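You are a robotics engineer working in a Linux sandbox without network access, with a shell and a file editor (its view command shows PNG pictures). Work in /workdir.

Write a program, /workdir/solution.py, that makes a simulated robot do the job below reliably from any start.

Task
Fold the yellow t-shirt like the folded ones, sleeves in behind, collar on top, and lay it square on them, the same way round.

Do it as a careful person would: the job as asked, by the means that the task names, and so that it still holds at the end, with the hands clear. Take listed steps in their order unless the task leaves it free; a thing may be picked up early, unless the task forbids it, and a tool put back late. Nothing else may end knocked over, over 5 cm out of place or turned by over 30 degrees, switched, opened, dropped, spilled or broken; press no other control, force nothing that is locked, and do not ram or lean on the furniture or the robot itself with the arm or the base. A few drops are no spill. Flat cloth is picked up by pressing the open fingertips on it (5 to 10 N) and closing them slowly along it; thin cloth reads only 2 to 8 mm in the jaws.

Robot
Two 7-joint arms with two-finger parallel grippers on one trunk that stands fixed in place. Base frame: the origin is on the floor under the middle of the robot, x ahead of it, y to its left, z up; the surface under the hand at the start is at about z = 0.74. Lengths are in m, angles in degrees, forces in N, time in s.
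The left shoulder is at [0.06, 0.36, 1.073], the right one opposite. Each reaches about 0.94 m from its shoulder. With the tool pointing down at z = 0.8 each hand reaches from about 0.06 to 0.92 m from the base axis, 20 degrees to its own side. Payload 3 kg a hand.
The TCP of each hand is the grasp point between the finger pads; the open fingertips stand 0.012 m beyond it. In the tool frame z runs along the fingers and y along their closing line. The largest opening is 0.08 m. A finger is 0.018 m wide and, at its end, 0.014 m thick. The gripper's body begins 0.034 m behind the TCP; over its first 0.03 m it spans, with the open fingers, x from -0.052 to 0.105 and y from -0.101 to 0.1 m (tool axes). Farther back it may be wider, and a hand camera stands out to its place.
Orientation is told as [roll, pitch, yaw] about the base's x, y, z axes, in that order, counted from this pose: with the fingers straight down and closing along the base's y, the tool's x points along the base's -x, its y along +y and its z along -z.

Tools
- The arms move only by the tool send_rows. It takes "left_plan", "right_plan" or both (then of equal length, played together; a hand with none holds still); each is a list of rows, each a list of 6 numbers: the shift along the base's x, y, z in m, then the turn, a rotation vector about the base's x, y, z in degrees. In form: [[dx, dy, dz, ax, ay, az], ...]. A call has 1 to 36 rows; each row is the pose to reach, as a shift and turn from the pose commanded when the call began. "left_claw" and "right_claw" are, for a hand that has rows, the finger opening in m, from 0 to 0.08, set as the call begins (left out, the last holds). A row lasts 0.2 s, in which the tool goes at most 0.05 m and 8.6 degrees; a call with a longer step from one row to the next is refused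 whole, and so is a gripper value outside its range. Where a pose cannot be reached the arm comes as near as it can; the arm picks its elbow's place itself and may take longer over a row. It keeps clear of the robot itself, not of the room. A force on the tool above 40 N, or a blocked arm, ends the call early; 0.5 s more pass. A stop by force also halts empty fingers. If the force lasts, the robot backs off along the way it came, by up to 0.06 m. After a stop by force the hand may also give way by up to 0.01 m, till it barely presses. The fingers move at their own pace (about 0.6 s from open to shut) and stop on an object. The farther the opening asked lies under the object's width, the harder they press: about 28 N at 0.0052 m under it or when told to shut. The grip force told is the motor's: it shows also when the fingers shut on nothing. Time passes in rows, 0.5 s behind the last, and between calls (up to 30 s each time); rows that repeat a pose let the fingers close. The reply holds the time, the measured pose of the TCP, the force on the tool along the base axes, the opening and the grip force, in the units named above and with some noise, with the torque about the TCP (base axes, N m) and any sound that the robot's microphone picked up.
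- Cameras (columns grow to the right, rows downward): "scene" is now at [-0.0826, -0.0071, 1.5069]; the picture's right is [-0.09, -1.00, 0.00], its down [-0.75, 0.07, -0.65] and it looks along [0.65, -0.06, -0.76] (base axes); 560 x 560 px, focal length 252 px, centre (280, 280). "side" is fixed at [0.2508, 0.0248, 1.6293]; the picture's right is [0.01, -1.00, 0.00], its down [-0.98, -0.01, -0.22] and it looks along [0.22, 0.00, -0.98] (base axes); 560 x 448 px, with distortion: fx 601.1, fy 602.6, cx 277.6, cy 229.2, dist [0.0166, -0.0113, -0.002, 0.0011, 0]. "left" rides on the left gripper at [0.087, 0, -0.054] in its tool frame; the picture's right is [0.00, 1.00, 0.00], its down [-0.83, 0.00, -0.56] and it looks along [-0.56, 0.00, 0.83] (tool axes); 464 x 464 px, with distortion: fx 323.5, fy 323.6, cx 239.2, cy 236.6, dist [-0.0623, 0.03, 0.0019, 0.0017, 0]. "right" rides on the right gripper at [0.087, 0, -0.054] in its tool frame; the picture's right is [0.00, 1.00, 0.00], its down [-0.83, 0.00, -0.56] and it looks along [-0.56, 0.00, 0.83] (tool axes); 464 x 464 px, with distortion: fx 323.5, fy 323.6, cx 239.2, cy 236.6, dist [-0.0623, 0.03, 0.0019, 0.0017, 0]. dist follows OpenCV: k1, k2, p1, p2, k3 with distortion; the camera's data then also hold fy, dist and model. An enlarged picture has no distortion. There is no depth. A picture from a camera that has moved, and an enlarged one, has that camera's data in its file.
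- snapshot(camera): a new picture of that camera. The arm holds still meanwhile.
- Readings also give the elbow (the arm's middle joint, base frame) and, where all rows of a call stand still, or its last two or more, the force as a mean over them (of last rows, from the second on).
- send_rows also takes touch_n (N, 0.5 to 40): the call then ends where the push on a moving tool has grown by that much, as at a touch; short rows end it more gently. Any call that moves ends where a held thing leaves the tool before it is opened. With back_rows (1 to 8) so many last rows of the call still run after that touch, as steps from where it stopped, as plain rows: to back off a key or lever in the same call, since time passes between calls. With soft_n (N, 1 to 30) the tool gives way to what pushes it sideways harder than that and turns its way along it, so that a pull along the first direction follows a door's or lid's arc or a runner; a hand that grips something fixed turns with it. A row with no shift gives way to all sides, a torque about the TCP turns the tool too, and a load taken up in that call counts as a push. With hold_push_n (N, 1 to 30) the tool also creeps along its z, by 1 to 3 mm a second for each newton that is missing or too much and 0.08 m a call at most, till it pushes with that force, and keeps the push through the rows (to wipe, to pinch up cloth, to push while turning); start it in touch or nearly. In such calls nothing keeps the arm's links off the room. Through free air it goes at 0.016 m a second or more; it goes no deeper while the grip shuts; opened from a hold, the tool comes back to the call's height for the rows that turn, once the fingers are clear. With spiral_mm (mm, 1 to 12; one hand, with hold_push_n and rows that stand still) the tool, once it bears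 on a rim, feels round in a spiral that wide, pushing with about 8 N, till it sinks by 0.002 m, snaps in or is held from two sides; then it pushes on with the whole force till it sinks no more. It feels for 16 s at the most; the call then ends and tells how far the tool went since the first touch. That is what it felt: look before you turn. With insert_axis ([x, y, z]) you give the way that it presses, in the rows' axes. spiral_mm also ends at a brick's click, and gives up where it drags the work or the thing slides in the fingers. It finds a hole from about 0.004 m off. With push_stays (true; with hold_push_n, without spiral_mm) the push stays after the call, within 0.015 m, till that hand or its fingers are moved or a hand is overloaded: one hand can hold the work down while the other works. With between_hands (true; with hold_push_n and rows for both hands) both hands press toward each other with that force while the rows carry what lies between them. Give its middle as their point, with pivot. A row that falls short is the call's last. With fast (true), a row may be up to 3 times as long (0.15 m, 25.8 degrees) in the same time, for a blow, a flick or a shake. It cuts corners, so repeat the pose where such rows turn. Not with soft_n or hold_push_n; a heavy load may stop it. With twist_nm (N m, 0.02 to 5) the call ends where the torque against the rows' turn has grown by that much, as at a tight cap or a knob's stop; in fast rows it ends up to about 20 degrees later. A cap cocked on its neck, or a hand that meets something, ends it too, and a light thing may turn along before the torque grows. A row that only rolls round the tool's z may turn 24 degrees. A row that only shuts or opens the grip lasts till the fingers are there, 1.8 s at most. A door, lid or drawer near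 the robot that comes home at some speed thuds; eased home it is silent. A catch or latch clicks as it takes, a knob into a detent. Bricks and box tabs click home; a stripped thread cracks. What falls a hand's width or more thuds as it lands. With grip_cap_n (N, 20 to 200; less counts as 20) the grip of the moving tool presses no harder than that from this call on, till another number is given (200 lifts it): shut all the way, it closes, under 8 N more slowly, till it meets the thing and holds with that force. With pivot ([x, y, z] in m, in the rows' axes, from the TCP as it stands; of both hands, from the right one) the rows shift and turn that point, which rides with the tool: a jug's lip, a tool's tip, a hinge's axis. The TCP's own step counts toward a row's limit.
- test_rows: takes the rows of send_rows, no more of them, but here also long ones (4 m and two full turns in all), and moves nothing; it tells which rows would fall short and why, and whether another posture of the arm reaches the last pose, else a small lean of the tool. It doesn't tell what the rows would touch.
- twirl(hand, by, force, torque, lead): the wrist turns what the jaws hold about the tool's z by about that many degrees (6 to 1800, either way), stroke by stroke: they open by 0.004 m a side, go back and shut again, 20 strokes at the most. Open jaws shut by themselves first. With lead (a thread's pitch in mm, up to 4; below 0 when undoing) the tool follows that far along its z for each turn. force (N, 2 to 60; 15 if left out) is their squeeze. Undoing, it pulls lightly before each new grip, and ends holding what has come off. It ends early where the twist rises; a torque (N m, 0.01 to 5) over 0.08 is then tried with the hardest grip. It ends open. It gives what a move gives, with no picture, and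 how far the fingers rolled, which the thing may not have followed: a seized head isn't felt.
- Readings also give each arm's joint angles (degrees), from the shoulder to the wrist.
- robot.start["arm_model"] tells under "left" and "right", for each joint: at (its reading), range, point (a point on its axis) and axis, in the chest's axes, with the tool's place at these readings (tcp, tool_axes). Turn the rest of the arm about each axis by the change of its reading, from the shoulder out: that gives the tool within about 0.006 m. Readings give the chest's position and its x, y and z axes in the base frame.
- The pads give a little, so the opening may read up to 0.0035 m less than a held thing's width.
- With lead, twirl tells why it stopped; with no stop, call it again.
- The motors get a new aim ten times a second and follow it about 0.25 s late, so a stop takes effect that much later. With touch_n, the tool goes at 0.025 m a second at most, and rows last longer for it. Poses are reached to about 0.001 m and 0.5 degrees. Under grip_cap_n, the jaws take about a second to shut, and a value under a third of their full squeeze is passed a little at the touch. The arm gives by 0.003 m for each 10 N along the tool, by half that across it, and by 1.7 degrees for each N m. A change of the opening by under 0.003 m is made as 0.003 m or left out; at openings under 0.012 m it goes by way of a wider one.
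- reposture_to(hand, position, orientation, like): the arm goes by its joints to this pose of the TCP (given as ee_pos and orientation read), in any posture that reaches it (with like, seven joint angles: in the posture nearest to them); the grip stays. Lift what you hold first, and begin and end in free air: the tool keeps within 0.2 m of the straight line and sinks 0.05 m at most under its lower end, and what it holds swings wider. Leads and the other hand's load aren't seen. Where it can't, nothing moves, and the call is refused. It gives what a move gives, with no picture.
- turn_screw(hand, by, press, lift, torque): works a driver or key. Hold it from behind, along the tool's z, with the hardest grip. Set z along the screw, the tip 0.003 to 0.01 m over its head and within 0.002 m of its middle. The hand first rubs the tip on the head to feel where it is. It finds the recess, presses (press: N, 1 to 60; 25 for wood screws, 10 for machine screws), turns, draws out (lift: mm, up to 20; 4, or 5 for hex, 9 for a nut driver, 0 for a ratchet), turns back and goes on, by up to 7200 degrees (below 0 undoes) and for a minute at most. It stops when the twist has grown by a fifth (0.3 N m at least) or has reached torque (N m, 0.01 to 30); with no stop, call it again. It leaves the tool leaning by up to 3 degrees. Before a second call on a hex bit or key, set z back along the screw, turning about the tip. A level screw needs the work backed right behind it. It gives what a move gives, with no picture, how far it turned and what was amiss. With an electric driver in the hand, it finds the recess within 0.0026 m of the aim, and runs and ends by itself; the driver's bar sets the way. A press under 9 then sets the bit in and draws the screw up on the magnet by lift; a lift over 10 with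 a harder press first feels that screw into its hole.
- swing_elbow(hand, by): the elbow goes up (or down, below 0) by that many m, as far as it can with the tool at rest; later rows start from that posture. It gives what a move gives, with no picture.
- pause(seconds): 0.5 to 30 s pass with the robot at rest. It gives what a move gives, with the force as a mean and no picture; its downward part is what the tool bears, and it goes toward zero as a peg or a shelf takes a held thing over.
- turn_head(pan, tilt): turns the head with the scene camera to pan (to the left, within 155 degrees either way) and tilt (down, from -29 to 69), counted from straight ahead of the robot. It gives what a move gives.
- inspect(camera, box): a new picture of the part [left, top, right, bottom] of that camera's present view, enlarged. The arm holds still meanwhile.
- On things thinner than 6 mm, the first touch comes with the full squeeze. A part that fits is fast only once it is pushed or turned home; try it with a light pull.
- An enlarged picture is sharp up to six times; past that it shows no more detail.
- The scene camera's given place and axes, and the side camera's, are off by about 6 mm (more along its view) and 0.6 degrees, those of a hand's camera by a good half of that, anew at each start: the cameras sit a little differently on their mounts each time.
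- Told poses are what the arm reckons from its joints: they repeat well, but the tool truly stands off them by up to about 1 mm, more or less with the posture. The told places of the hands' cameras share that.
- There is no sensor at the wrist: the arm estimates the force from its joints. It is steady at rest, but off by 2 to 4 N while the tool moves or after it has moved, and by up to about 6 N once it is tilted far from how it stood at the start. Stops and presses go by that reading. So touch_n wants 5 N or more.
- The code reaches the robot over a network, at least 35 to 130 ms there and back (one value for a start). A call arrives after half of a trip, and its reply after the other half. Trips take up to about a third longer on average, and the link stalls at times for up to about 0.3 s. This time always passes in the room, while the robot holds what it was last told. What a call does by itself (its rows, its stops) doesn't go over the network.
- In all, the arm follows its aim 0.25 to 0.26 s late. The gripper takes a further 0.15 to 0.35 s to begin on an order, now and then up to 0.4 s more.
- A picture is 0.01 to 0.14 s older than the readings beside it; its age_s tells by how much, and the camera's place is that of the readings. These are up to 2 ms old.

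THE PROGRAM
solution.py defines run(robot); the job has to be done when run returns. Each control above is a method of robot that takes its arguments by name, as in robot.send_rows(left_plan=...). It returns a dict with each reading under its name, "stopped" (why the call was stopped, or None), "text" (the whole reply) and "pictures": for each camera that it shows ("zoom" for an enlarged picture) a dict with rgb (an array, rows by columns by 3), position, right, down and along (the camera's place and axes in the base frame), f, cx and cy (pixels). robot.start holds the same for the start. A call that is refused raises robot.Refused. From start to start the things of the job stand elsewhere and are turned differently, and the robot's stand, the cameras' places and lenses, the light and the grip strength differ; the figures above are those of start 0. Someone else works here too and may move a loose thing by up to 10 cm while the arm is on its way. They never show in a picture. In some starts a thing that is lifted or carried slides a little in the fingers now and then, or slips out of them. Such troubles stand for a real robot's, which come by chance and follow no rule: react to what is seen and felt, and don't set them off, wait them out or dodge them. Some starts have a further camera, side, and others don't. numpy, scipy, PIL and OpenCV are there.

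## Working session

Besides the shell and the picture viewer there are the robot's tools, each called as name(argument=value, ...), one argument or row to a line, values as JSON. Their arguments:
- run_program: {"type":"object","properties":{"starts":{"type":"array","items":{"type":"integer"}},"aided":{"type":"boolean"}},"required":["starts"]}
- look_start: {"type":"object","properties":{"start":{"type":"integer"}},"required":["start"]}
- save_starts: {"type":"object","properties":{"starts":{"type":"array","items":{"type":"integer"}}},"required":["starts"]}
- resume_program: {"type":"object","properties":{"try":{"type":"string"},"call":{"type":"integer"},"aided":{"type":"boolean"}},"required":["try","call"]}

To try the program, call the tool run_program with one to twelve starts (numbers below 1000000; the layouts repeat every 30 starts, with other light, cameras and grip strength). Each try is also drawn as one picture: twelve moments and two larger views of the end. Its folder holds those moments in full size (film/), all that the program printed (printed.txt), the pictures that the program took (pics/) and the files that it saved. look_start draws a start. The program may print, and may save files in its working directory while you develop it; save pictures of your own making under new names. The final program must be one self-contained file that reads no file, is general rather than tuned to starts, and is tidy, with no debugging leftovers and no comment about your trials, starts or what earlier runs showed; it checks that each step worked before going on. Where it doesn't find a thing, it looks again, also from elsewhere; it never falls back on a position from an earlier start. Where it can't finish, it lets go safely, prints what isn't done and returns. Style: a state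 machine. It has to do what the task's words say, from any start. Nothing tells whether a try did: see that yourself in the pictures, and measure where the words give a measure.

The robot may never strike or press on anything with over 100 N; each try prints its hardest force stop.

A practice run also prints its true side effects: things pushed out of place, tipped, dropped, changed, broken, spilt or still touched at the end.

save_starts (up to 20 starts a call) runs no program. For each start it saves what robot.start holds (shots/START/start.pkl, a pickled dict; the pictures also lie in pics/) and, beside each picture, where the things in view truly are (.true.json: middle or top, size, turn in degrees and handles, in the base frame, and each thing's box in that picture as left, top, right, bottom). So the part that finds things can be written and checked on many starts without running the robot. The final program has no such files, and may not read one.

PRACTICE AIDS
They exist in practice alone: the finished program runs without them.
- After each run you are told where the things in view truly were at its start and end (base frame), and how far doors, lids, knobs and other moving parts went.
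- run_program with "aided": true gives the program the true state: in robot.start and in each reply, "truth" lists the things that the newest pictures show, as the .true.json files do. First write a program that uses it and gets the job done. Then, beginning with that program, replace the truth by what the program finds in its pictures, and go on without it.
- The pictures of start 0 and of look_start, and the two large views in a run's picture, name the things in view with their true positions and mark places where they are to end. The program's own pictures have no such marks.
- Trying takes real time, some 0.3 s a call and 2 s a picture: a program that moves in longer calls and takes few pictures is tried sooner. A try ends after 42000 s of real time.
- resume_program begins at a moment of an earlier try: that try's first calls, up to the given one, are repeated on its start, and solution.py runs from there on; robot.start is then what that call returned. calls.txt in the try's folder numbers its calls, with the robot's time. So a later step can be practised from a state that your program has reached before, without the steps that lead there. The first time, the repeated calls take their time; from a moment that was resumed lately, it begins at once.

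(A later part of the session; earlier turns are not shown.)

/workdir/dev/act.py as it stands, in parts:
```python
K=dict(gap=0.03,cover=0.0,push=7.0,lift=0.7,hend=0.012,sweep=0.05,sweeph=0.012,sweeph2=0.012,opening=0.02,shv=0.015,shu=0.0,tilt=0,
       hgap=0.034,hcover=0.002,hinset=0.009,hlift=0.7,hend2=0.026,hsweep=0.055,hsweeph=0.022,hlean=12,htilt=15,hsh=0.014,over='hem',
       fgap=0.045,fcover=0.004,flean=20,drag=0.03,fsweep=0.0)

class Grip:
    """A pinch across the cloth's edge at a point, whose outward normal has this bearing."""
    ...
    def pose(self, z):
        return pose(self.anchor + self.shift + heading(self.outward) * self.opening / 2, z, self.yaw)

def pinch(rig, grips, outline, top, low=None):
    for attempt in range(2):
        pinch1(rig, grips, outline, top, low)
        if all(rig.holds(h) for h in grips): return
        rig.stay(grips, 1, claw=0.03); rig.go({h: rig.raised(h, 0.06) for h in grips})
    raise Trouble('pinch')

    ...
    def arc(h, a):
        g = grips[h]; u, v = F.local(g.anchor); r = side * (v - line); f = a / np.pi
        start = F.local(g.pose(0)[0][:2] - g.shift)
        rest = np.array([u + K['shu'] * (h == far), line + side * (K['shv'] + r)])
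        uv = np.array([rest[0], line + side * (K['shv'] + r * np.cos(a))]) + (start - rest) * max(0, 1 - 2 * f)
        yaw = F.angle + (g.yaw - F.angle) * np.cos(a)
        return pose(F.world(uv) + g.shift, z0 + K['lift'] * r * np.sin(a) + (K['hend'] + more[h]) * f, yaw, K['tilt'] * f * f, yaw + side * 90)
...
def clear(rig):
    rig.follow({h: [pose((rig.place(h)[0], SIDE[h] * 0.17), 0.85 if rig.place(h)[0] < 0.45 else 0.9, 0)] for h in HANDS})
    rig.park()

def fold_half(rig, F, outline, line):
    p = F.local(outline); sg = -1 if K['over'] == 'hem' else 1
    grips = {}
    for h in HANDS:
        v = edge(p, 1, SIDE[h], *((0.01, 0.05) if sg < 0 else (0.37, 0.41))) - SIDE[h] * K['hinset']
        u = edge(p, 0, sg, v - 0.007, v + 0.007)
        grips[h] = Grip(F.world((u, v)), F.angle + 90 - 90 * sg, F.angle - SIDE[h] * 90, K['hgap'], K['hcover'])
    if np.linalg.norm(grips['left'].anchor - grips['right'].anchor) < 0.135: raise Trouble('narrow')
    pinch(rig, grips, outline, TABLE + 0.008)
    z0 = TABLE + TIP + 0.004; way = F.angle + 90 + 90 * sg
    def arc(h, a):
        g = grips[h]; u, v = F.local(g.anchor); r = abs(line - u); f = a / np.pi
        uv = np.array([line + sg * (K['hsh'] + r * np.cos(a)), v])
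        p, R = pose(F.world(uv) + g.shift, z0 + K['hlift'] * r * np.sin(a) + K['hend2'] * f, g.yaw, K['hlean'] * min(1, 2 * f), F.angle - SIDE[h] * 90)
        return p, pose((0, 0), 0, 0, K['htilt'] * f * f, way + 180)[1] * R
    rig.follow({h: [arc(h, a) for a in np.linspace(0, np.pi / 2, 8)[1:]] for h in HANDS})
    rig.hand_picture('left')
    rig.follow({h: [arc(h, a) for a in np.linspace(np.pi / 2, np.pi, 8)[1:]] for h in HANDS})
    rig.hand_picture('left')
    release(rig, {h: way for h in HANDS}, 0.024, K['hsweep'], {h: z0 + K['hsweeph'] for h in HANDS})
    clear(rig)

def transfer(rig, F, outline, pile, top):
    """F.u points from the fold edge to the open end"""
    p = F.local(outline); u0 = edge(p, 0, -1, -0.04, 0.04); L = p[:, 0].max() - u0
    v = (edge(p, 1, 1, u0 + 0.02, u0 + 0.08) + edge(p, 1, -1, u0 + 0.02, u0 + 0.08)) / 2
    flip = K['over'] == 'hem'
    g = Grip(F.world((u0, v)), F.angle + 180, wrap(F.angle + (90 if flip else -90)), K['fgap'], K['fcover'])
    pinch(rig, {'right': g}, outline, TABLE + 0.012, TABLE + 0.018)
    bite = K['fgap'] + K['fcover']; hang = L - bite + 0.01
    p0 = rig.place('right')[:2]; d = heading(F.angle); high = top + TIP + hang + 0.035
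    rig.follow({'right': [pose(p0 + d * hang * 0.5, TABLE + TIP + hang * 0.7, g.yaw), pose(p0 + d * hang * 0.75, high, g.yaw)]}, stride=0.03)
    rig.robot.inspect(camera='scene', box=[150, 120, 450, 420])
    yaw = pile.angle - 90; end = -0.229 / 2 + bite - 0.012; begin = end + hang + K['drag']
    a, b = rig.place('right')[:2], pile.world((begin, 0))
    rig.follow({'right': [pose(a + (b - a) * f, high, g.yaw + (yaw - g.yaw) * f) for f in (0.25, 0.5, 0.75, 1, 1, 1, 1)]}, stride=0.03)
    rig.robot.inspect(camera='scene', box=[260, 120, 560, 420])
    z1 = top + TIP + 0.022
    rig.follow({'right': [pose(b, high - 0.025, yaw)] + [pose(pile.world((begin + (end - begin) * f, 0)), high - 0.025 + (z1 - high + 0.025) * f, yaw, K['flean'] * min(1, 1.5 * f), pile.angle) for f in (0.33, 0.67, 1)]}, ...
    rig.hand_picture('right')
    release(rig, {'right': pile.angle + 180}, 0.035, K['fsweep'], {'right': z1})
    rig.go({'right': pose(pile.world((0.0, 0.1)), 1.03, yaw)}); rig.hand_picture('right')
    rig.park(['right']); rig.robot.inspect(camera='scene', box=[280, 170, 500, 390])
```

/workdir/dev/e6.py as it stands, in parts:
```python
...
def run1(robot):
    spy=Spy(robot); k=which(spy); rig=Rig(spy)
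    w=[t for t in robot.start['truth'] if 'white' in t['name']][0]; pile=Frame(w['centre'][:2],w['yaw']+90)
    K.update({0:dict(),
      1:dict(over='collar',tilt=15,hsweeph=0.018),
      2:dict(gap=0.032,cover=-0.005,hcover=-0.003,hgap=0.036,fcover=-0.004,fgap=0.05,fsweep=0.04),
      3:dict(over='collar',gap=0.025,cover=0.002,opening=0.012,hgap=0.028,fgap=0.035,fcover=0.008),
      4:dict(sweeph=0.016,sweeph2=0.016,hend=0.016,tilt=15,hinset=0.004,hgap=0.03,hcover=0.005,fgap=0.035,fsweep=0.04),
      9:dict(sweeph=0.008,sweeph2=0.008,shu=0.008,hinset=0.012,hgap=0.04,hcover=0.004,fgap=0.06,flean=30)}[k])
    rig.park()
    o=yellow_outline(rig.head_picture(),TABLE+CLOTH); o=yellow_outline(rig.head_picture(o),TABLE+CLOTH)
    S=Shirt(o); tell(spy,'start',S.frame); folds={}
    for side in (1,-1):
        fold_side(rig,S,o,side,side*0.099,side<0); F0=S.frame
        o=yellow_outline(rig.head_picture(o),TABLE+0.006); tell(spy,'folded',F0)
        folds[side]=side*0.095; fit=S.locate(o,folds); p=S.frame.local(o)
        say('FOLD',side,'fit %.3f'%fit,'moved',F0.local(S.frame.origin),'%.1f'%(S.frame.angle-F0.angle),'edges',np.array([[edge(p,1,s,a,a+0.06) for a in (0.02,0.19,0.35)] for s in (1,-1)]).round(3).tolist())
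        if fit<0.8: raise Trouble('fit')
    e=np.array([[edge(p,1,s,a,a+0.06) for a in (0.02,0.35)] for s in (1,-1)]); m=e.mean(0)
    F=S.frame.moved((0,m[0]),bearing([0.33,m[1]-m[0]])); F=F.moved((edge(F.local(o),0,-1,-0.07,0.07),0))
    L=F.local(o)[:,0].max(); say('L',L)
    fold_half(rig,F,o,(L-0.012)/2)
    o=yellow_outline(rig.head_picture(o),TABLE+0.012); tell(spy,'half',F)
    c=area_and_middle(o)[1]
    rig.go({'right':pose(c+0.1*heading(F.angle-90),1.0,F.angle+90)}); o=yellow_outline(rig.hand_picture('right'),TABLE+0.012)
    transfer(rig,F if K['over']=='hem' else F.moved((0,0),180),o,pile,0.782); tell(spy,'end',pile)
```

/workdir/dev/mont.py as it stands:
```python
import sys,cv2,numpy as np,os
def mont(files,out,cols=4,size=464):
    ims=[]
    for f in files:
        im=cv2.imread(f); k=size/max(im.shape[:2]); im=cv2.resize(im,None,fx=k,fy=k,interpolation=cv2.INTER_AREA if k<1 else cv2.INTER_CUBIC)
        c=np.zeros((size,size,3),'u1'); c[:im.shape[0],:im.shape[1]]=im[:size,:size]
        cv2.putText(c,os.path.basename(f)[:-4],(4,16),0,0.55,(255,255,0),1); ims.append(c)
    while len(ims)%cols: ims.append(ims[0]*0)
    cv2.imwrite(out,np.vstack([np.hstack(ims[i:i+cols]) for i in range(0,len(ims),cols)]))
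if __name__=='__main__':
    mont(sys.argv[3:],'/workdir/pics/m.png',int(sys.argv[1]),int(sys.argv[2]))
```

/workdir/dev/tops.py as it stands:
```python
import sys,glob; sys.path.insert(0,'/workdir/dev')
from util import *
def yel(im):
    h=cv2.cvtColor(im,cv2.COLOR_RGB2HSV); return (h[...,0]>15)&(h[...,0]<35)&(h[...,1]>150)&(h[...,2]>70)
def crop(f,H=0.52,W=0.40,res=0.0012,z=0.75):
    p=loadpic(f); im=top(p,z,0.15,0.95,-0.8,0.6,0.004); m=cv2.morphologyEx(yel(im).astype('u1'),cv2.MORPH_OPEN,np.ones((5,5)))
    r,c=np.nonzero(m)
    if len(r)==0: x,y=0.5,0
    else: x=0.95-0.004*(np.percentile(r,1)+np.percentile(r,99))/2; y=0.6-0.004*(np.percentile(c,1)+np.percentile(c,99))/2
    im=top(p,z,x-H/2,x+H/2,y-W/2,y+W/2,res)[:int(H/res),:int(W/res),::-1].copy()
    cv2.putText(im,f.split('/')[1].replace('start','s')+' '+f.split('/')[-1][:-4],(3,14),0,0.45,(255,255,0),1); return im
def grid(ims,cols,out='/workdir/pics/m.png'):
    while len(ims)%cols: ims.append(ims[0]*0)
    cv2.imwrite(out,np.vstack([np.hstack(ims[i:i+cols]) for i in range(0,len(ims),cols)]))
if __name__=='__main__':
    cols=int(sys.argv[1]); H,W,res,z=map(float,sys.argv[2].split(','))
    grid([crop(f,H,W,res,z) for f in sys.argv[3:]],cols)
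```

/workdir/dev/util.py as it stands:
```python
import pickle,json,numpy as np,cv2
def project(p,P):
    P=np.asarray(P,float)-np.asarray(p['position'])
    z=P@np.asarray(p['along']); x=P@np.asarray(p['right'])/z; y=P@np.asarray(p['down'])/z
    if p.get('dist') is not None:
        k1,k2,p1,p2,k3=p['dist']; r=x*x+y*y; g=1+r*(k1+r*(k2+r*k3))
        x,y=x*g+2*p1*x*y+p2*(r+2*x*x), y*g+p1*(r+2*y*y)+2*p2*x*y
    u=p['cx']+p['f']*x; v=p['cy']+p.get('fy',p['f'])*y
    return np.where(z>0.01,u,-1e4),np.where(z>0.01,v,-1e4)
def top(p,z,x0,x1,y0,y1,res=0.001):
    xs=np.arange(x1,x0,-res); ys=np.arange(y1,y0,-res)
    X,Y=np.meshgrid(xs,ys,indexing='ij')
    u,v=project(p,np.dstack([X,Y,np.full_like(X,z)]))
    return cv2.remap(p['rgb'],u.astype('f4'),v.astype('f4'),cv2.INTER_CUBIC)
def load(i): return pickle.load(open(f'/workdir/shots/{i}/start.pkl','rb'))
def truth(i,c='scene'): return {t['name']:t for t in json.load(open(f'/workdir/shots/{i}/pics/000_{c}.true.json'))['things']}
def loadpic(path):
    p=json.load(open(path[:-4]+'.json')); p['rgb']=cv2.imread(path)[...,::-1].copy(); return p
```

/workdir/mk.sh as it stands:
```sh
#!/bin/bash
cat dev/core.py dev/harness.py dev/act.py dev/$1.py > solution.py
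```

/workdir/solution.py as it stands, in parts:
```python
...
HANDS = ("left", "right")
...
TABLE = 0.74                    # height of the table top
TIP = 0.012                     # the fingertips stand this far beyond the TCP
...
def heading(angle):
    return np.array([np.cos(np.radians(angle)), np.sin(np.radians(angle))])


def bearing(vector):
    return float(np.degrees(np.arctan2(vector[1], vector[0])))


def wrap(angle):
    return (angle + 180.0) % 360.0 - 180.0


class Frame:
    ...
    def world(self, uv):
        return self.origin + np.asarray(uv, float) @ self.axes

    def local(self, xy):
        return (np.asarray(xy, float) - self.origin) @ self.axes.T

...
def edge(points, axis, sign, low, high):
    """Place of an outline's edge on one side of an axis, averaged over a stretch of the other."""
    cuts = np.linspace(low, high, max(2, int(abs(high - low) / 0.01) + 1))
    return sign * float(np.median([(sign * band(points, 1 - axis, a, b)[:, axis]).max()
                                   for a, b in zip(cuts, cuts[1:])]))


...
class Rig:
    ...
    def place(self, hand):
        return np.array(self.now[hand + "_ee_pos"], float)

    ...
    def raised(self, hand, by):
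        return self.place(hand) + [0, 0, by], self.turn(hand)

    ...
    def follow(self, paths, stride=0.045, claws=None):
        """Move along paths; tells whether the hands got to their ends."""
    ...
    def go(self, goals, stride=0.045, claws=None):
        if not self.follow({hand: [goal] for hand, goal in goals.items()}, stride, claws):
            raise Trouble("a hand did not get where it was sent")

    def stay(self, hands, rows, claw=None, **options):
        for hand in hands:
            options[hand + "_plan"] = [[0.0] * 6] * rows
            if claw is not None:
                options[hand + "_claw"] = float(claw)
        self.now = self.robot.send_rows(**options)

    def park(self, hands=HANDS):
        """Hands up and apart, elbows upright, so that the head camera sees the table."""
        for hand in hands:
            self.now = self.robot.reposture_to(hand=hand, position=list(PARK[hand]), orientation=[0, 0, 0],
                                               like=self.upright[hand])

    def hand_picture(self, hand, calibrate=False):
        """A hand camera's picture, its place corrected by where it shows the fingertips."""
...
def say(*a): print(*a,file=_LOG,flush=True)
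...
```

View /workdir/pics/m.png

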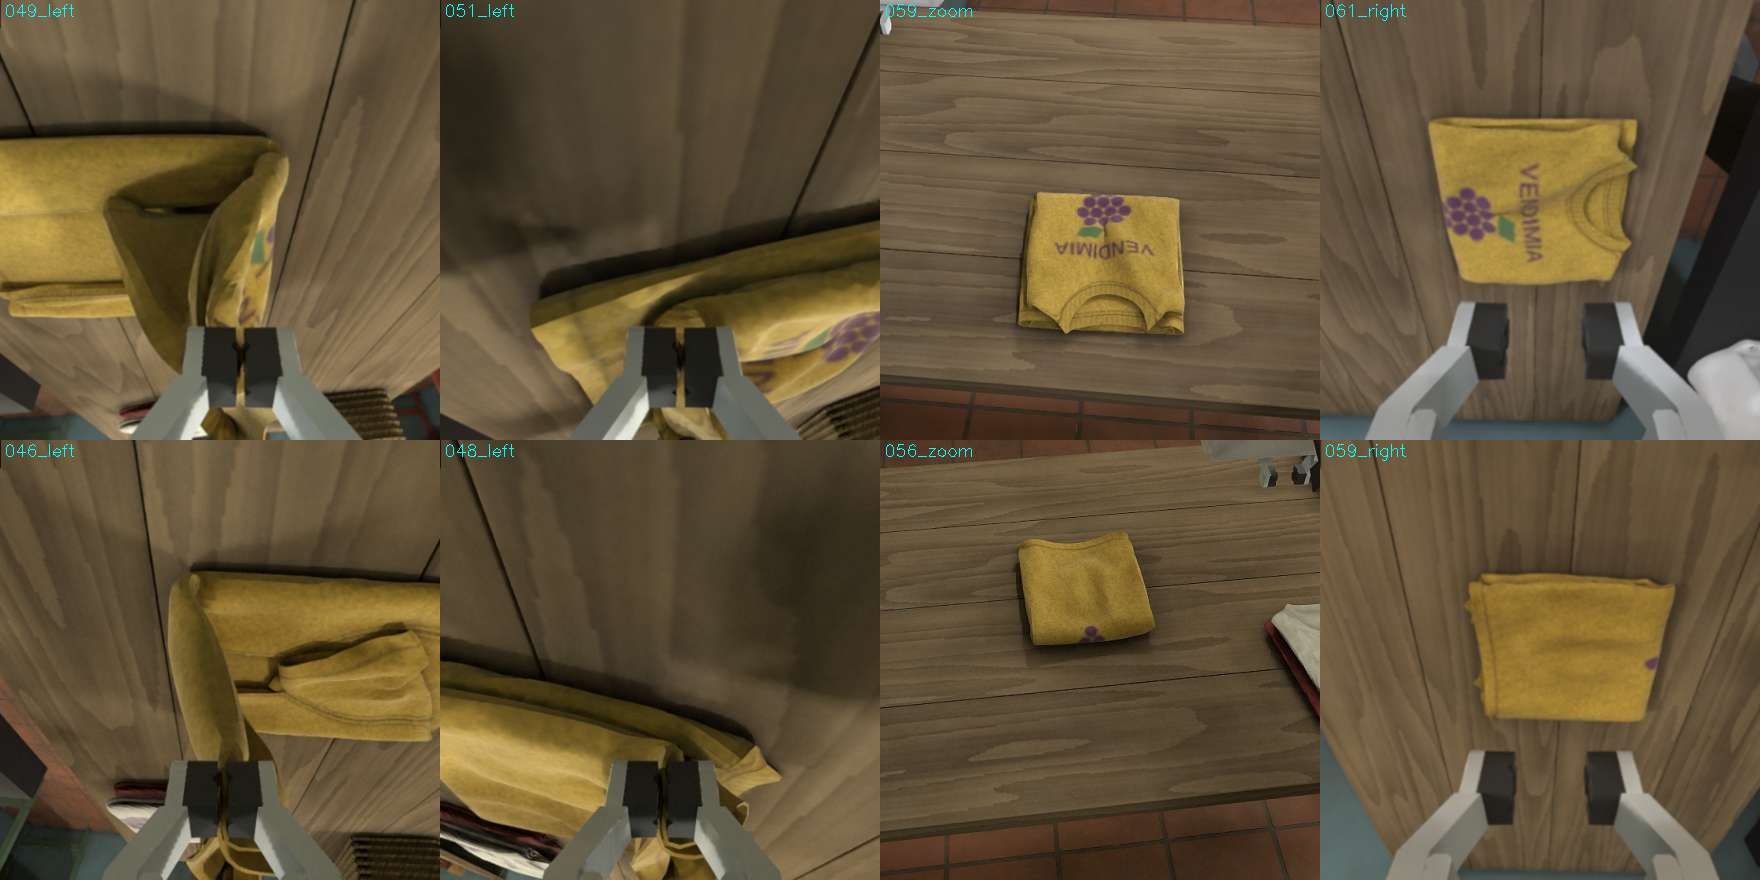

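```bash
cd /workdir && python3 - <<'E'
s=open('dev/act.py').read()
i=s.index('def transfer')
s=s[:i]+'''def view(xy, above, yaw=0.0):
    return pose(np.asarray(xy) - 0.01 * heading(yaw), above - 0.097, yaw, 40, yaw + 180)

def hull(outline):
    corners = cv2.convexHull(outline.astype(np.float32))[:, 0].astype(float)
    return np.vstack([np.linspace(a, b, 2 + int(np.linalg.norm(b - a) / 0.001)) for a, b in zip(corners, np.roll(corners, -1, 0))])

def transfer(rig, F, outline, pile, top):
    """F.u points from the fold edge to the open end"""
    outline = hull(outline)
    p = F.local(outline); u0 = edge(p, 0, -1, -0.04, 0.04); L = p[:, 0].max() - u0
    v = (edge(p, 1, 1, u0 + 0.02, u0 + 0.08) + edge(p, 1, -1, u0 + 0.02, u0 + 0.08)) / 2
    tilt = bearing([0.12, edge(p, 0, -1, v - 0.075, v - 0.045) - edge(p, 0, -1, v + 0.045, v + 0.075)])
    say('PACKET L %.3f W %.3f edge tilt %.1f' % (L, np.ptp(p[:, 1]), tilt))
    flip = K['over'] == 'hem'
    g = Grip(F.world((u0, v)), F.angle + 180, wrap(F.angle + (90 if flip else -90)), K['fgap'], K['fcover'])
    pinch(rig, {'right': g}, outline, TABLE + 0.012, TABLE + 0.018)
    bite = K['fgap'] + K['fcover']; hang = L - bite + 0.01
    p0 = rig.place('right')[:2]; d = heading(F.angle); high = top + TIP + hang + 0.03
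    rig.follow({'right': [pose(p0 + d * hang * 0.4, TABLE + TIP + hang * 0.7, g.yaw), pose(p0 + d * hang * 0.6, high, g.yaw)]}, stride=0.03)
    yaw = pile.angle - 90; end = -L / 2 + bite + 0.006; begin = end + hang + K['drag'] - 0.018
    a, b = rig.place('right')[:2], pile.world((begin, 0))
    rig.follow({'right': [pose(a + (b - a) * f, high, g.yaw + (yaw - g.yaw) * f) for f in (0.25, 0.5, 0.75, 1, 1)]}, stride=0.03)
    rig.robot.inspect(camera='scene', box=[280, 120, 560, 400]); rig.hand_picture('right')
    z1 = top + TIP + K['fz']
    ok = rig.follow({'right': [pose(b, high - 0.025, yaw)] + [pose(pile.world((begin + (end - begin) * f, 0)), high - 0.025 + (z1 - high + 0.025) * f, yaw, K['flean'] * min(1, 1.5 * f), pile.angle) for f in (0.33, 0.67, 1)]}, stride=0.02)
    say('LAID', ok)
    rig.hand_picture('right')
    rig.stay(['right'], 2, claw=0.06)
    rig.follow({'right': [rig.raised('right', 0.04), rig.raised('right', 0.1)]}, stride=0.03)
    p, R = view(pile.origin, top + 0.36, 0)
    rig.now = rig.robot.reposture_to(hand='right', position=list(map(float, p)), orientation=list(map(float, R.as_euler('xyz', degrees=True))), like=rig.upright['right'])
    rig.hand_picture('right')
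    rig.follow({'right': [pose(pile.origin + [0, 0.26], top + 0.13, -90, 10, -90)]}); rig.hand_picture('right')
'''
s=s.replace("hgap=0.034,hcover=0.002","hgap=0.036,hcover=-0.004").replace("fgap=0.045,fcover=0.004,flean=20,drag=0.03,fsweep=0.0","fgap=0.07,fcover=-0.004,flean=0,drag=0.03,fz=0.022")
s=s.replace("""    rig.follow({h: [arc(h, a) for a in np.linspace(0, np.pi / 2, 8)[1:]] for h in HANDS})
    rig.hand_picture('left')
    rig.follow({h: [arc(h, a) for a in np.linspace(np.pi / 2, np.pi, 8)[1:]] for h in HANDS})
    rig.hand_picture('left')
""","""    rig.follow({h: [arc(h, a) for a in np.linspace(0, np.pi, 15)[1:]] for h in HANDS})
""")
open('dev/act.py','w').write(s)
s=open('dev/e6.py').read()
a=s.index("    K.update("); b=s.index("    rig.park()")
s=s[:a]+'''    V=[dict(fgap=0.06),dict(),dict(fgap=0.08),dict(flean=25),dict(drag=0.0),dict(flean=25,drag=0.06)]
    i=[0,1,2,3,4,9,10,11,12,17,22,27].index(k); K.update(V[i%6]); K['over']='hem' if i<6 else 'collar'
    if i>=6: K.update(hsweeph=0.018,hcover=0.0 if i%2 else -0.003,hgap=0.034)
    K.update([dict(),dict(cover=-0.003,gap=0.032),dict(tilt=15)][i%3])
    say(k,K)
    rig.go({'right':view((0.51,-0.47),1.32)}); rig.hand_picture('right',calibrate=True)
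    rig.go({'right':view(pile.origin,1.18)}); rig.hand_picture('right',calibrate=True)
    rig.go({'right':pose(pile.origin+[-0.14,0],1.02)}); rig.hand_picture('right',calibrate=True)
'''+s[b:]
s=s.replace("rig.go({'right':pose(c+0.1*heading(F.angle-90),1.0,F.angle+90)})","rig.go({'right':view(c,1.12)})")
open('dev/e7.py','w').write(s)
E
./mk.sh e7 && python3 -c "import ast;ast.parse(open('solution.py').read())" && cat dev/e7.py | head -20
```

```text
def run(robot):
    try: run1(robot)
    except Trouble as e: print('trouble',e)
def run1(robot):
    spy=Spy(robot); k=which(spy); rig=Rig(spy)
    w=[t for t in robot.start['truth'] if 'white' in t['name']][0]; pile=Frame(w['centre'][:2],w['yaw']+90)
    V=[dict(fgap=0.06),dict(),dict(fgap=0.08),dict(flean=25),dict(drag=0.0),dict(flean=25,drag=0.06)]
    i=[0,1,2,3,4,9,10,11,12,17,22,27].index(k); K.update(V[i%6]); K['over']='hem' if i<6 else 'collar'
    if i>=6: K.update(hsweeph=0.018,hcover=0.0 if i%2 else -0.003,hgap=0.034)
    K.update([dict(),dict(cover=-0.003,gap=0.032),dict(tilt=15)][i%3])
    say(k,K)
    rig.go({'right':view((0.51,-0.47),1.32)}); rig.hand_picture('right',calibrate=True)
    rig.go({'right':view(pile.origin,1.18)}); rig.hand_picture('right',calibrate=True)
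    rig.go({'right':pose(pile.origin+[-0.14,0],1.02)}); rig.hand_picture('right',calibrate=True)
    rig.park()
    o=yellow_outline(rig.head_picture(),TABLE+CLOTH); o=yellow_outline(rig.head_picture(o),TABLE+CLOTH)
    S=Shirt(o); tell(spy,'start',S.frame); folds={}
    for side in (1,-1):
        fold_side(rig,S,o,side,side*0.099,side<0); F0=S.frame
        o=yellow_outline(rig.head_picture(o),TABLE+0.006); tell(spy,'folded',F0)
```

run_program(
  starts=[0,1,2,3,4,9,10,11,12,17,22,27],
  aided=true,
)

```text
start 0: the program crashed; ended at 101 s after 51 calls; force stops 0; side effects: none; picture: runs/010_start0/film.png
truly, at the start (base frame, m): yellow t-shirt middle [0.536, -0.012, 0.742], its own corners (two of the hem, then the upper outer ends) [[0.277, -0.13, 0.742], [0.341, 0.196, 0.742], [0.698, 0.213, 0.743], [0.6, -0.282, 0.743]], the middle of its top edge [0.735, -0.051, 0.742], 100% lying open; folded white t-shirt middle [0.462, -0.406, 0.771], turned -108.0 degrees; folded red t-shirt middle [0.471, -0.405, 0.75], turned -110.0 degrees
truly, at the end (base frame, m): yellow t-shirt middle [0.606, -0.022, 0.752], its own corners (two of the hem, then the upper outer ends) [[0.714, -0.086, 0.743], [0.725, 0.015, 0.744], [0.613, -0.07, 0.751], [0.631, 0.025, 0.753]], the middle of its top edge [0.712, -0.049, 0.742], 28% lying open
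Traceback (most recent call last):
  File "solution.py", line 535, in run
    try: run1(robot)
         ~~~~^^^^^^^
  File "solution.py", line 564, in run1
    transfer(rig,F if K['over']=='hem' else F.moved((0,0),180),o,pile,0.782); tell(spy,'end',pile)
    ~~~~~~~~^^^^^^^^^^^^^^^^^^^^^^^^^^^^^^^^^^^^^^^^^^^^^^^^^^^^^^^^^^^^^^^^
  File "solution.py", line 509, in transfer
    outline = hull(outline)
  File "solution.py", line 504, in hull
    corners = cv2.convexHull(outline.astype(np.float32))[:, 0].astype(float)
                             ^^^^^^^^^^^^^^
AttributeError: 'NoneType' object has no attribute 'astype'

start 1: the program crashed; ended at 89 s after 51 calls; force stops 0; side effects: none; picture: runs/010_start1/film.png
truly, at the start (base frame, m): yellow t-shirt middle [0.541, 0.019, 0.742], its own corners (two of the hem, then the upper outer ends) [[0.317, -0.157, 0.742], [0.303, 0.175, 0.742], [0.645, 0.276, 0.743], [0.667, -0.228, 0.743]], the middle of its top edge [0.744, 0.028, 0.742], 100% lying open; folded white t-shirt middle [0.465, -0.525, 0.771], turned -57.0 degrees; folded red t-shirt middle [0.47, -0.52, 0.75], turned -60.0 degrees
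truly, at the end (base frame, m): yellow t-shirt middle [0.617, 0.019, 0.752], its own corners (two of the hem, then the upper outer ends) [[0.737, -0.027, 0.746], [0.73, 0.072, 0.746], [0.63, -0.022, 0.751], [0.643, 0.058, 0.759]], the middle of its top edge [0.724, 0.021, 0.742], 28% lying open
Traceback (most recent call last):
  File "solution.py", line 535, in run
    try: run1(robot)
         ~~~~^^^^^^^
  File "solution.py", line 564, in run1
    transfer(rig,F if K['over']=='hem' else F.moved((0,0),180),o,pile,0.782); tell(spy,'end',pile)
    ~~~~~~~~^^^^^^^^^^^^^^^^^^^^^^^^^^^^^^^^^^^^^^^^^^^^^^^^^^^^^^^^^^^^^^^^
  File "solution.py", line 509, in transfer
    outline = hull(outline)
  File "solution.py", line 504, in hull
    corners = cv2.convexHull(outline.astype(np.float32))[:, 0].astype(float)
                             ^^^^^^^^^^^^^^
AttributeError: 'NoneType' object has no attribute 'astype'

start 2: the program ran to its end; ended at 101 s after 50 calls; force stops 0; side effects: none; picture: runs/010_start2/film.png
truly, at the start (base frame, m): yellow t-shirt middle [0.563, -0.078, 0.742], its own corners (two of the hem, then the upper outer ends) [[0.335, -0.248, 0.742], [0.329, 0.084, 0.742], [0.674, 0.176, 0.743], [0.682, -0.328, 0.743]], the middle of its top edge [0.766, -0.074, 0.742], 100% lying open; folded white t-shirt middle [0.464, -0.439, 0.771], turned -81.0 degrees; folded red t-shirt middle [0.475, -0.427, 0.75], turned -83.0 degrees
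truly, at the end (base frame, m): yellow t-shirt middle [0.642, -0.067, 0.753], its own corners (two of the hem, then the upper outer ends) [[0.764, -0.122, 0.747], [0.755, -0.014, 0.746], [0.618, -0.008, 0.759], [0.658, -0.027, 0.764]], the middle of its top edge [0.747, -0.067, 0.742], 27% lying open
trouble a hand did not get where it was sent

start 3: the program crashed; ended at 102 s after 51 calls; force stops 0; side effects: none; picture: runs/010_start3/film.png
truly, at the start (base frame, m): yellow t-shirt middle [0.562, -0.081, 0.742], its own corners (two of the hem, then the upper outer ends) [[0.357, -0.28, 0.742], [0.309, 0.05, 0.742], [0.639, 0.186, 0.743], [0.713, -0.314, 0.743]], the middle of its top edge [0.763, -0.051, 0.742], 100% lying open; folded white t-shirt middle [0.558, -0.566, 0.771], turned -108.0 degrees; folded red t-shirt middle [0.568, -0.564, 0.75], turned -110.0 degrees
truly, at the end (base frame, m): yellow t-shirt middle [0.634, -0.069, 0.753], its own corners (two of the hem, then the upper outer ends) [[0.754, -0.102, 0.746], [0.733, -0.01, 0.747], [0.661, -0.113, 0.751], [0.657, -0.026, 0.751]], the middle of its top edge [0.741, -0.052, 0.742], 27% lying open
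Traceback (most recent call last):
  File "solution.py", line 535, in run
    try: run1(robot)
         ~~~~^^^^^^^
  File "solution.py", line 564, in run1
    transfer(rig,F if K['over']=='hem' else F.moved((0,0),180),o,pile,0.782); tell(spy,'end',pile)
    ~~~~~~~~^^^^^^^^^^^^^^^^^^^^^^^^^^^^^^^^^^^^^^^^^^^^^^^^^^^^^^^^^^^^^^^^
  File "solution.py", line 509, in transfer
    outline = hull(outline)
  File "solution.py", line 504, in hull
    corners = cv2.convexHull(outline.astype(np.float32))[:, 0].astype(float)
                             ^^^^^^^^^^^^^^
AttributeError: 'NoneType' object has no attribute 'astype'

start 4: the program crashed; ended at 89 s after 51 calls; force stops 0; side effects: none; picture: runs/010_start4/film.png
truly, at the start (base frame, m): yellow t-shirt middle [0.538, -0.033, 0.742], its own corners (two of the hem, then the upper outer ends) [[0.324, -0.222, 0.742], [0.291, 0.11, 0.742], [0.628, 0.229, 0.743], [0.677, -0.273, 0.743]], the middle of its top edge [0.74, -0.013, 0.742], 100% lying open; folded white t-shirt middle [0.496, -0.503, 0.771], turned -117.0 degrees; folded red t-shirt middle [0.505, -0.499, 0.75], turned -119.0 degrees
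truly, at the end (base frame, m): yellow t-shirt middle [0.61, -0.023, 0.753], its own corners (two of the hem, then the upper outer ends) [[0.726, -0.047, 0.746], [0.706, 0.023, 0.744], [0.638, -0.068, 0.745], [0.634, 0.027, 0.755]], the middle of its top edge [0.719, -0.002, 0.742], 27% lying open
Traceback (most recent call last):
  File "solution.py", line 535, in run
    try: run1(robot)
         ~~~~^^^^^^^
  File "solution.py", line 564, in run1
    transfer(rig,F if K['over']=='hem' else F.moved((0,0),180),o,pile,0.782); tell(spy,'end',pile)
    ~~~~~~~~^^^^^^^^^^^^^^^^^^^^^^^^^^^^^^^^^^^^^^^^^^^^^^^^^^^^^^^^^^^^^^^^
  File "solution.py", line 509, in transfer
    outline = hull(outline)
  File "solution.py", line 504, in hull
    corners = cv2.convexHull(outline.astype(np.float32))[:, 0].astype(float)
                             ^^^^^^^^^^^^^^
AttributeError: 'NoneType' object has no attribute 'astype'

start 9: the program ran to its end; ended at 103 s after 50 calls; force stops 0; side effects: none; picture: runs/010_start9/film.png
truly, at the start (base frame, m): yellow t-shirt middle [0.549, 0.029, 0.742], its own corners (two of the hem, then the upper outer ends) [[0.356, -0.182, 0.742], [0.288, 0.144, 0.742], [0.61, 0.299, 0.743], [0.71, -0.194, 0.742]], the middle of its top edge [0.748, 0.07, 0.742], 100% lying open; folded white t-shirt middle [0.528, -0.529, 0.771], turned -85.0 degrees; folded red t-shirt middle [0.54, -0.521, 0.75], turned -87.0 degrees
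truly, at the end (base frame, m): yellow t-shirt middle [0.616, 0.042, 0.752], its own corners (two of the hem, then the upper outer ends) [[0.738, 0.016, 0.746], [0.701, 0.133, 0.754], [0.634, 0.009, 0.753], [0.61, 0.055, 0.764]], the middle of its top edge [0.729, 0.057, 0.742], 30% lying open
trouble a hand did not get where it was sent

start 10: the program crashed; ended at 98 s after 51 calls; force stops 0; side effects: none; picture: runs/010_start10/film.png
truly, at the start (base frame, m): yellow t-shirt middle [0.543, -0.038, 0.742], its own corners (two of the hem, then the upper outer ends) [[0.287, -0.163, 0.742], [0.343, 0.166, 0.742], [0.699, 0.191, 0.743], [0.613, -0.306, 0.743]], the middle of its top edge [0.743, -0.072, 0.742], 100% lying open; folded white t-shirt middle [0.457, -0.482, 0.771], turned -66.0 degrees; folded red t-shirt middle [0.465, -0.475, 0.75], turned -69.0 degrees
truly, at the end (base frame, m): yellow t-shirt middle [0.426, -0.024, 0.755], its own corners (two of the hem, then the upper outer ends) [[0.321, -0.031, 0.757], [0.341, 0.017, 0.748], [0.395, -0.065, 0.766], [0.456, -0.06, 0.759]], the middle of its top edge [0.318, -0.011, 0.753], 26% lying open
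Traceback (most recent call last):
  File "solution.py", line 535, in run
    try: run1(robot)
         ~~~~^^^^^^^
  File "solution.py", line 564, in run1
    transfer(rig,F if K['over']=='hem' else F.moved((0,0),180),o,pile,0.782); tell(spy,'end',pile)
    ~~~~~~~~^^^^^^^^^^^^^^^^^^^^^^^^^^^^^^^^^^^^^^^^^^^^^^^^^^^^^^^^^^^^^^^^
  File "solution.py", line 509, in transfer
    outline = hull(outline)
  File "solution.py", line 504, in hull
    corners = cv2.convexHull(outline.astype(np.float32))[:, 0].astype(float)
                             ^^^^^^^^^^^^^^
AttributeError: 'NoneType' object has no attribute 'astype'

start 11: the program crashed; ended at 96 s after 51 calls; force stops 0; side effects: none; picture: runs/010_start11/film.png
truly, at the start (base frame, m): yellow t-shirt middle [0.549, -0.114, 0.742], its own corners (two of the hem, then the upper outer ends) [[0.311, -0.27, 0.742], [0.325, 0.062, 0.742], [0.675, 0.133, 0.743], [0.653, -0.371, 0.743]], the middle of its top edge [0.752, -0.123, 0.742], 100% lying open; folded white t-shirt middle [0.487, -0.548, 0.771], turned -103.0 degrees; folded red t-shirt middle [0.497, -0.549, 0.75], turned -106.0 degrees
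truly, at the end (base frame, m): yellow t-shirt middle [0.437, -0.11, 0.754], its own corners (two of the hem, then the upper outer ends) [[0.331, -0.142, 0.757], [0.335, -0.066, 0.756], [0.402, -0.149, 0.77], [0.471, -0.152, 0.751]], the middle of its top edge [0.331, -0.119, 0.748], 28% lying open
Traceback (most recent call last):
  File "solution.py", line 535, in run
    try: run1(robot)
         ~~~~^^^^^^^
  File "solution.py", line 564, in run1
    transfer(rig,F if K['over']=='hem' else F.moved((0,0),180),o,pile,0.782); tell(spy,'end',pile)
    ~~~~~~~~^^^^^^^^^^^^^^^^^^^^^^^^^^^^^^^^^^^^^^^^^^^^^^^^^^^^^^^^^^^^^^^^
  File "solution.py", line 509, in transfer
    outline = hull(outline)
  File "solution.py", line 504, in hull
    corners = cv2.convexHull(outline.astype(np.float32))[:, 0].astype(float)
                             ^^^^^^^^^^^^^^
AttributeError: 'NoneType' object has no attribute 'astype'

start 12: the program crashed; ended at 95 s after 51 calls; force stops 0; side effects: none; picture: runs/010_start12/film.png
truly, at the start (base frame, m): yellow t-shirt middle [0.566, 0.069, 0.742], its own corners (two of the hem, then the upper outer ends) [[0.313, -0.062, 0.742], [0.361, 0.268, 0.742], [0.716, 0.302, 0.743], [0.643, -0.197, 0.743]], the middle of its top edge [0.767, 0.04, 0.742], 100% lying open; folded white t-shirt middle [0.543, -0.372, 0.771], turned -61.0 degrees; folded red t-shirt middle [0.55, -0.368, 0.75], turned -64.0 degrees
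truly, at the end (base frame, m): yellow t-shirt middle [0.453, 0.081, 0.754], its own corners (two of the hem, then the upper outer ends) [[0.349, 0.041, 0.755], [0.363, 0.144, 0.757], [0.43, 0.049, 0.763], [0.469, 0.029, 0.767]], the middle of its top edge [0.355, 0.103, 0.747], 28% lying open
Traceback (most recent call last):
  File "solution.py", line 535, in run
    try: run1(robot)
         ~~~~^^^^^^^
  File "solution.py", line 564, in run1
    transfer(rig,F if K['over']=='hem' else F.moved((0,0),180),o,pile,0.782); tell(spy,'end',pile)
    ~~~~~~~~^^^^^^^^^^^^^^^^^^^^^^^^^^^^^^^^^^^^^^^^^^^^^^^^^^^^^^^^^^^^^^^^
  File "solution.py", line 509, in transfer
    outline = hull(outline)
  File "solution.py", line 504, in hull
    corners = cv2.convexHull(outline.astype(np.float32))[:, 0].astype(float)
                             ^^^^^^^^^^^^^^
AttributeError: 'NoneType' object has no attribute 'astype'

start 17: the program crashed; ended at 103 s after 51 calls; force stops 0; side effects: none; picture: runs/010_start17/film.png
truly, at the start (base frame, m): yellow t-shirt middle [0.532, -0.066, 0.742], its own corners (two of the hem, then the upper outer ends) [[0.311, -0.246, 0.742], [0.291, 0.087, 0.742], [0.63, 0.193, 0.742], [0.662, -0.31, 0.743]], the middle of its top edge [0.735, -0.053, 0.742], 100% lying open; folded white t-shirt middle [0.554, -0.437, 0.771], turned -97.0 degrees; folded red t-shirt middle [0.564, -0.44, 0.75], turned -99.0 degrees
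truly, at the end (base frame, m): yellow t-shirt middle [0.41, -0.075, 0.754], its own corners (two of the hem, then the upper outer ends) [[0.315, -0.11, 0.755], [0.314, -0.054, 0.75], [0.383, -0.133, 0.759], [0.426, -0.11, 0.75]], the middle of its top edge [0.307, -0.085, 0.748], 26% lying open
Traceback (most recent call last):
  File "solution.py", line 535, in run
    try: run1(robot)
         ~~~~^^^^^^^
  File "solution.py", line 564, in run1
    transfer(rig,F if K['over']=='hem' else F.moved((0,0),180),o,pile,0.782); tell(spy,'end',pile)
    ~~~~~~~~^^^^^^^^^^^^^^^^^^^^^^^^^^^^^^^^^^^^^^^^^^^^^^^^^^^^^^^^^^^^^^^^
  File "solution.py", line 509, in transfer
    outline = hull(outline)
  File "solution.py", line 504, in hull
    corners = cv2.convexHull(outline.astype(np.float32))[:, 0].astype(float)
                             ^^^^^^^^^^^^^^
AttributeError: 'NoneType' object has no attribute 'astype'

start 22: the program crashed; ended at 93 s after 51 calls; force stops 0; side effects: none; picture: runs/010_start22/film.png
truly, at the start (base frame, m): yellow t-shirt middle [0.539, 0.004, 0.742], its own corners (two of the hem, then the upper outer ends) [[0.284, -0.124, 0.742], [0.336, 0.205, 0.742], [0.692, 0.235, 0.743], [0.613, -0.263, 0.743]], the middle of its top edge [0.739, -0.028, 0.742], 100% lying open; folded white t-shirt middle [0.533, -0.457, 0.771], turned -80.0 degrees; folded red t-shirt middle [0.544, -0.445, 0.75], turned -82.0 degrees
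truly, at the end (base frame, m): yellow t-shirt middle [0.426, 0.022, 0.753], its own corners (two of the hem, then the upper outer ends) [[0.321, 0.003, 0.753], [0.328, 0.076, 0.757], [0.391, -0.013, 0.764], [0.452, -0.027, 0.752]], the middle of its top edge [0.322, 0.031, 0.748], 28% lying open
Traceback (most recent call last):
  File "solution.py", line 535, in run
    try: run1(robot)
         ~~~~^^^^^^^
  File "solution.py", line 564, in run1
    transfer(rig,F if K['over']=='hem' else F.moved((0,0),180),o,pile,0.782); tell(spy,'end',pile)
    ~~~~~~~~^^^^^^^^^^^^^^^^^^^^^^^^^^^^^^^^^^^^^^^^^^^^^^^^^^^^^^^^^^^^^^^^
  File "solution.py", line 509, in transfer
    outline = hull(outline)
  File "solution.py", line 504, in hull
    corners = cv2.convexHull(outline.astype(np.float32))[:, 0].astype(float)
                             ^^^^^^^^^^^^^^
AttributeError: 'NoneType' object has no attribute 'astype'

start 27: the program crashed; ended at 102 s after 51 calls; force stops 0; side effects: none; picture: runs/010_start27/film.png
truly, at the start (base frame, m): yellow t-shirt middle [0.574, -0.011, 0.742], its own corners (two of the hem, then the upper outer ends) [[0.366, -0.206, 0.742], [0.323, 0.124, 0.742], [0.656, 0.254, 0.743], [0.72, -0.247, 0.743]], the middle of its top edge [0.775, 0.015, 0.742], 100% lying open; folded white t-shirt middle [0.577, -0.48, 0.771], turned -79.0 degrees; folded red t-shirt middle [0.588, -0.468, 0.75], turned -82.0 degrees
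truly, at the end (base frame, m): yellow t-shirt middle [0.458, -0.027, 0.754], its own corners (two of the hem, then the upper outer ends) [[0.359, -0.086, 0.75], [0.353, 0.004, 0.757], [0.441, -0.07, 0.77], [0.501, -0.057, 0.751]], the middle of its top edge [0.36, -0.06, 0.747], 28% lying open
Traceback (most recent call last):
  File "solution.py", line 535, in run
    try: run1(robot)
         ~~~~^^^^^^^
  File "solution.py", line 564, in run1
    transfer(rig,F if K['over']=='hem' else F.moved((0,0),180),o,pile,0.782); tell(spy,'end',pile)
    ~~~~~~~~^^^^^^^^^^^^^^^^^^^^^^^^^^^^^^^^^^^^^^^^^^^^^^^^^^^^^^^^^^^^^^^^
  File "solution.py", line 509, in transfer
    outline = hull(outline)
  File "solution.py", line 504, in hull
    corners = cv2.convexHull(outline.astype(np.float32))[:, 0].astype(float)
                             ^^^^^^^^^^^^^^
AttributeError: 'NoneType' object has no attribute 'astype'
```

```bash
cd /workdir; S="0 1 2 3 4 9 10 11 12 17 22 27"; for s in $S; do echo $s $(grep -h PINCH runs/010_start$s/log.txt | tr -d 'PINCH ') $(grep -h FOLD runs/010_start$s/log.txt | tail -1 | cut -d' ' -f4,10-) $(tail -3 runs/010_start$s/log.txt | grep -o 'w=[0-9]*' | tail -1); done; tail -2 runs/010_start2/log.txt; python3 dev/mont.py 4 400 $(ls runs/010_start0/pics/*right.png | sed -n '2,4p') $(ls runs/010_start0/pics/*right.png | tail -1) $(ls runs/010_start12/pics/*right.png | sed -n '2,4p') $(ls runs/010_start12/pics/*right.png | tail -1); cp pics/m.png pics/m2.png; python3 dev/tops.py 12 0.52,0.26,0.0016,0.746 $(for s in $S; do ls runs/010_start$s/pics/*zoom.png | sed -n 3p; done); cp pics/m.png pics/a.png;  python3 dev/tops.py 6 0.30,0.28,0.00086,0.755 $(for s in $S; do ls runs/010_start$s/pics/*zoom.png | sed -n 4p; done); python3 -c "
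import cv2,numpy as np
a=cv2.imread('pics/a.png');b=cv2.imread('pics/m.png');w=min(a.shape[1],b.shape[1]);cv2.imwrite('pics/m.png',np.vstack([a[:,:w],b[:,:w]]))"
```

```text
0 [0.0038,0.0034] [0.0024,0.0038] [0.0019,0.0036] 0.956 [[0.089, 0.096, 0.097], [-0.103, -0.095, -0.089]] w=1480
1 [0.0035,0.0022] [0.0057,0.0032] [0.0036,0.0032] 0.979 edges [[0.094, 0.093, 0.091], [-0.098, -0.094, -0.091]] w=1267
2 [0.0036,0.004] [0.0033,0.0033] [0.0033,0.0036] 0.954 edges [[0.096, 0.097, 0.098], [-0.103, -0.095, -0.09]] w=1497
3 [0.0037,0.0037] [0.0027,0.0031] [0.0024,0.0031] 0.952 [[0.102, 0.095, 0.092], [-0.091, -0.091, -0.096]] w=1418
4 [0.0036,0.0033] [0.004,0.0032] [0.0039,0.0036] 0.921 [[0.087, 0.084, 0.085], [-0.093, -0.093, -0.094]] w=1245
9 [0.0037,0.0041] [0.0041,0.0034] [0.0024,0.0037] 0.951 [[0.099, 0.099, 0.099], [-0.105, -0.097, -0.092]] w=1461
10 [0.0039,0.0043] [0.0041,0.0029] [0.0029,0.0029] 0.923 [[0.09, 0.09, 0.088], [-0.085, -0.09, -0.093]] w=1359
11 [0.0032,0.0029] [0.0032,0.0031] [0.0023,0.0022] 0.957 [[0.093, 0.094, 0.095], [-0.099, -0.094, -0.087]] w=1331
12 [0.0022,0.0029] [0.0034,0.0035] [0.003,0.0029] 0.958 -0.008] 0.1 edges [[0.1, 0.093, 0.091], [-0.1, -0.097, -0.092]] w=1362
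17 [0.0036,0.0034] [0.003,0.0034] [0.0025,0.0067] 0.936 -0.023] 2.8 edges [[0.095, 0.091, 0.092], [-0.087, -0.088, -0.094]] w=1458
22 [0.0038,0.0032] [0.0025,0.0038] [0.0032,0.0032] 0.957 [[0.091, 0.093, 0.097], [-0.103, -0.097, -0.094]] w=1173
27 [0.0034,0.0034] [0.0027,0.0029] [0.0027,0.0027] 0.949 [[0.106, 0.102, 0.098], [-0.096, -0.093, -0.091]] w=1411
TRUTH half [[0.421, -0.048], [0.415, 0.06], [0.278, 0.07], [0.318, 0.05], [0.405, 0.007]] top 0.787 open 0.27
#50 send t=101.1 w=1497 | r [0.651,-0.083,1.022] [0,39,0] Fz=-1.0 gap=24.4 g=0 E=[0.36,-0.25,1.15] 
```

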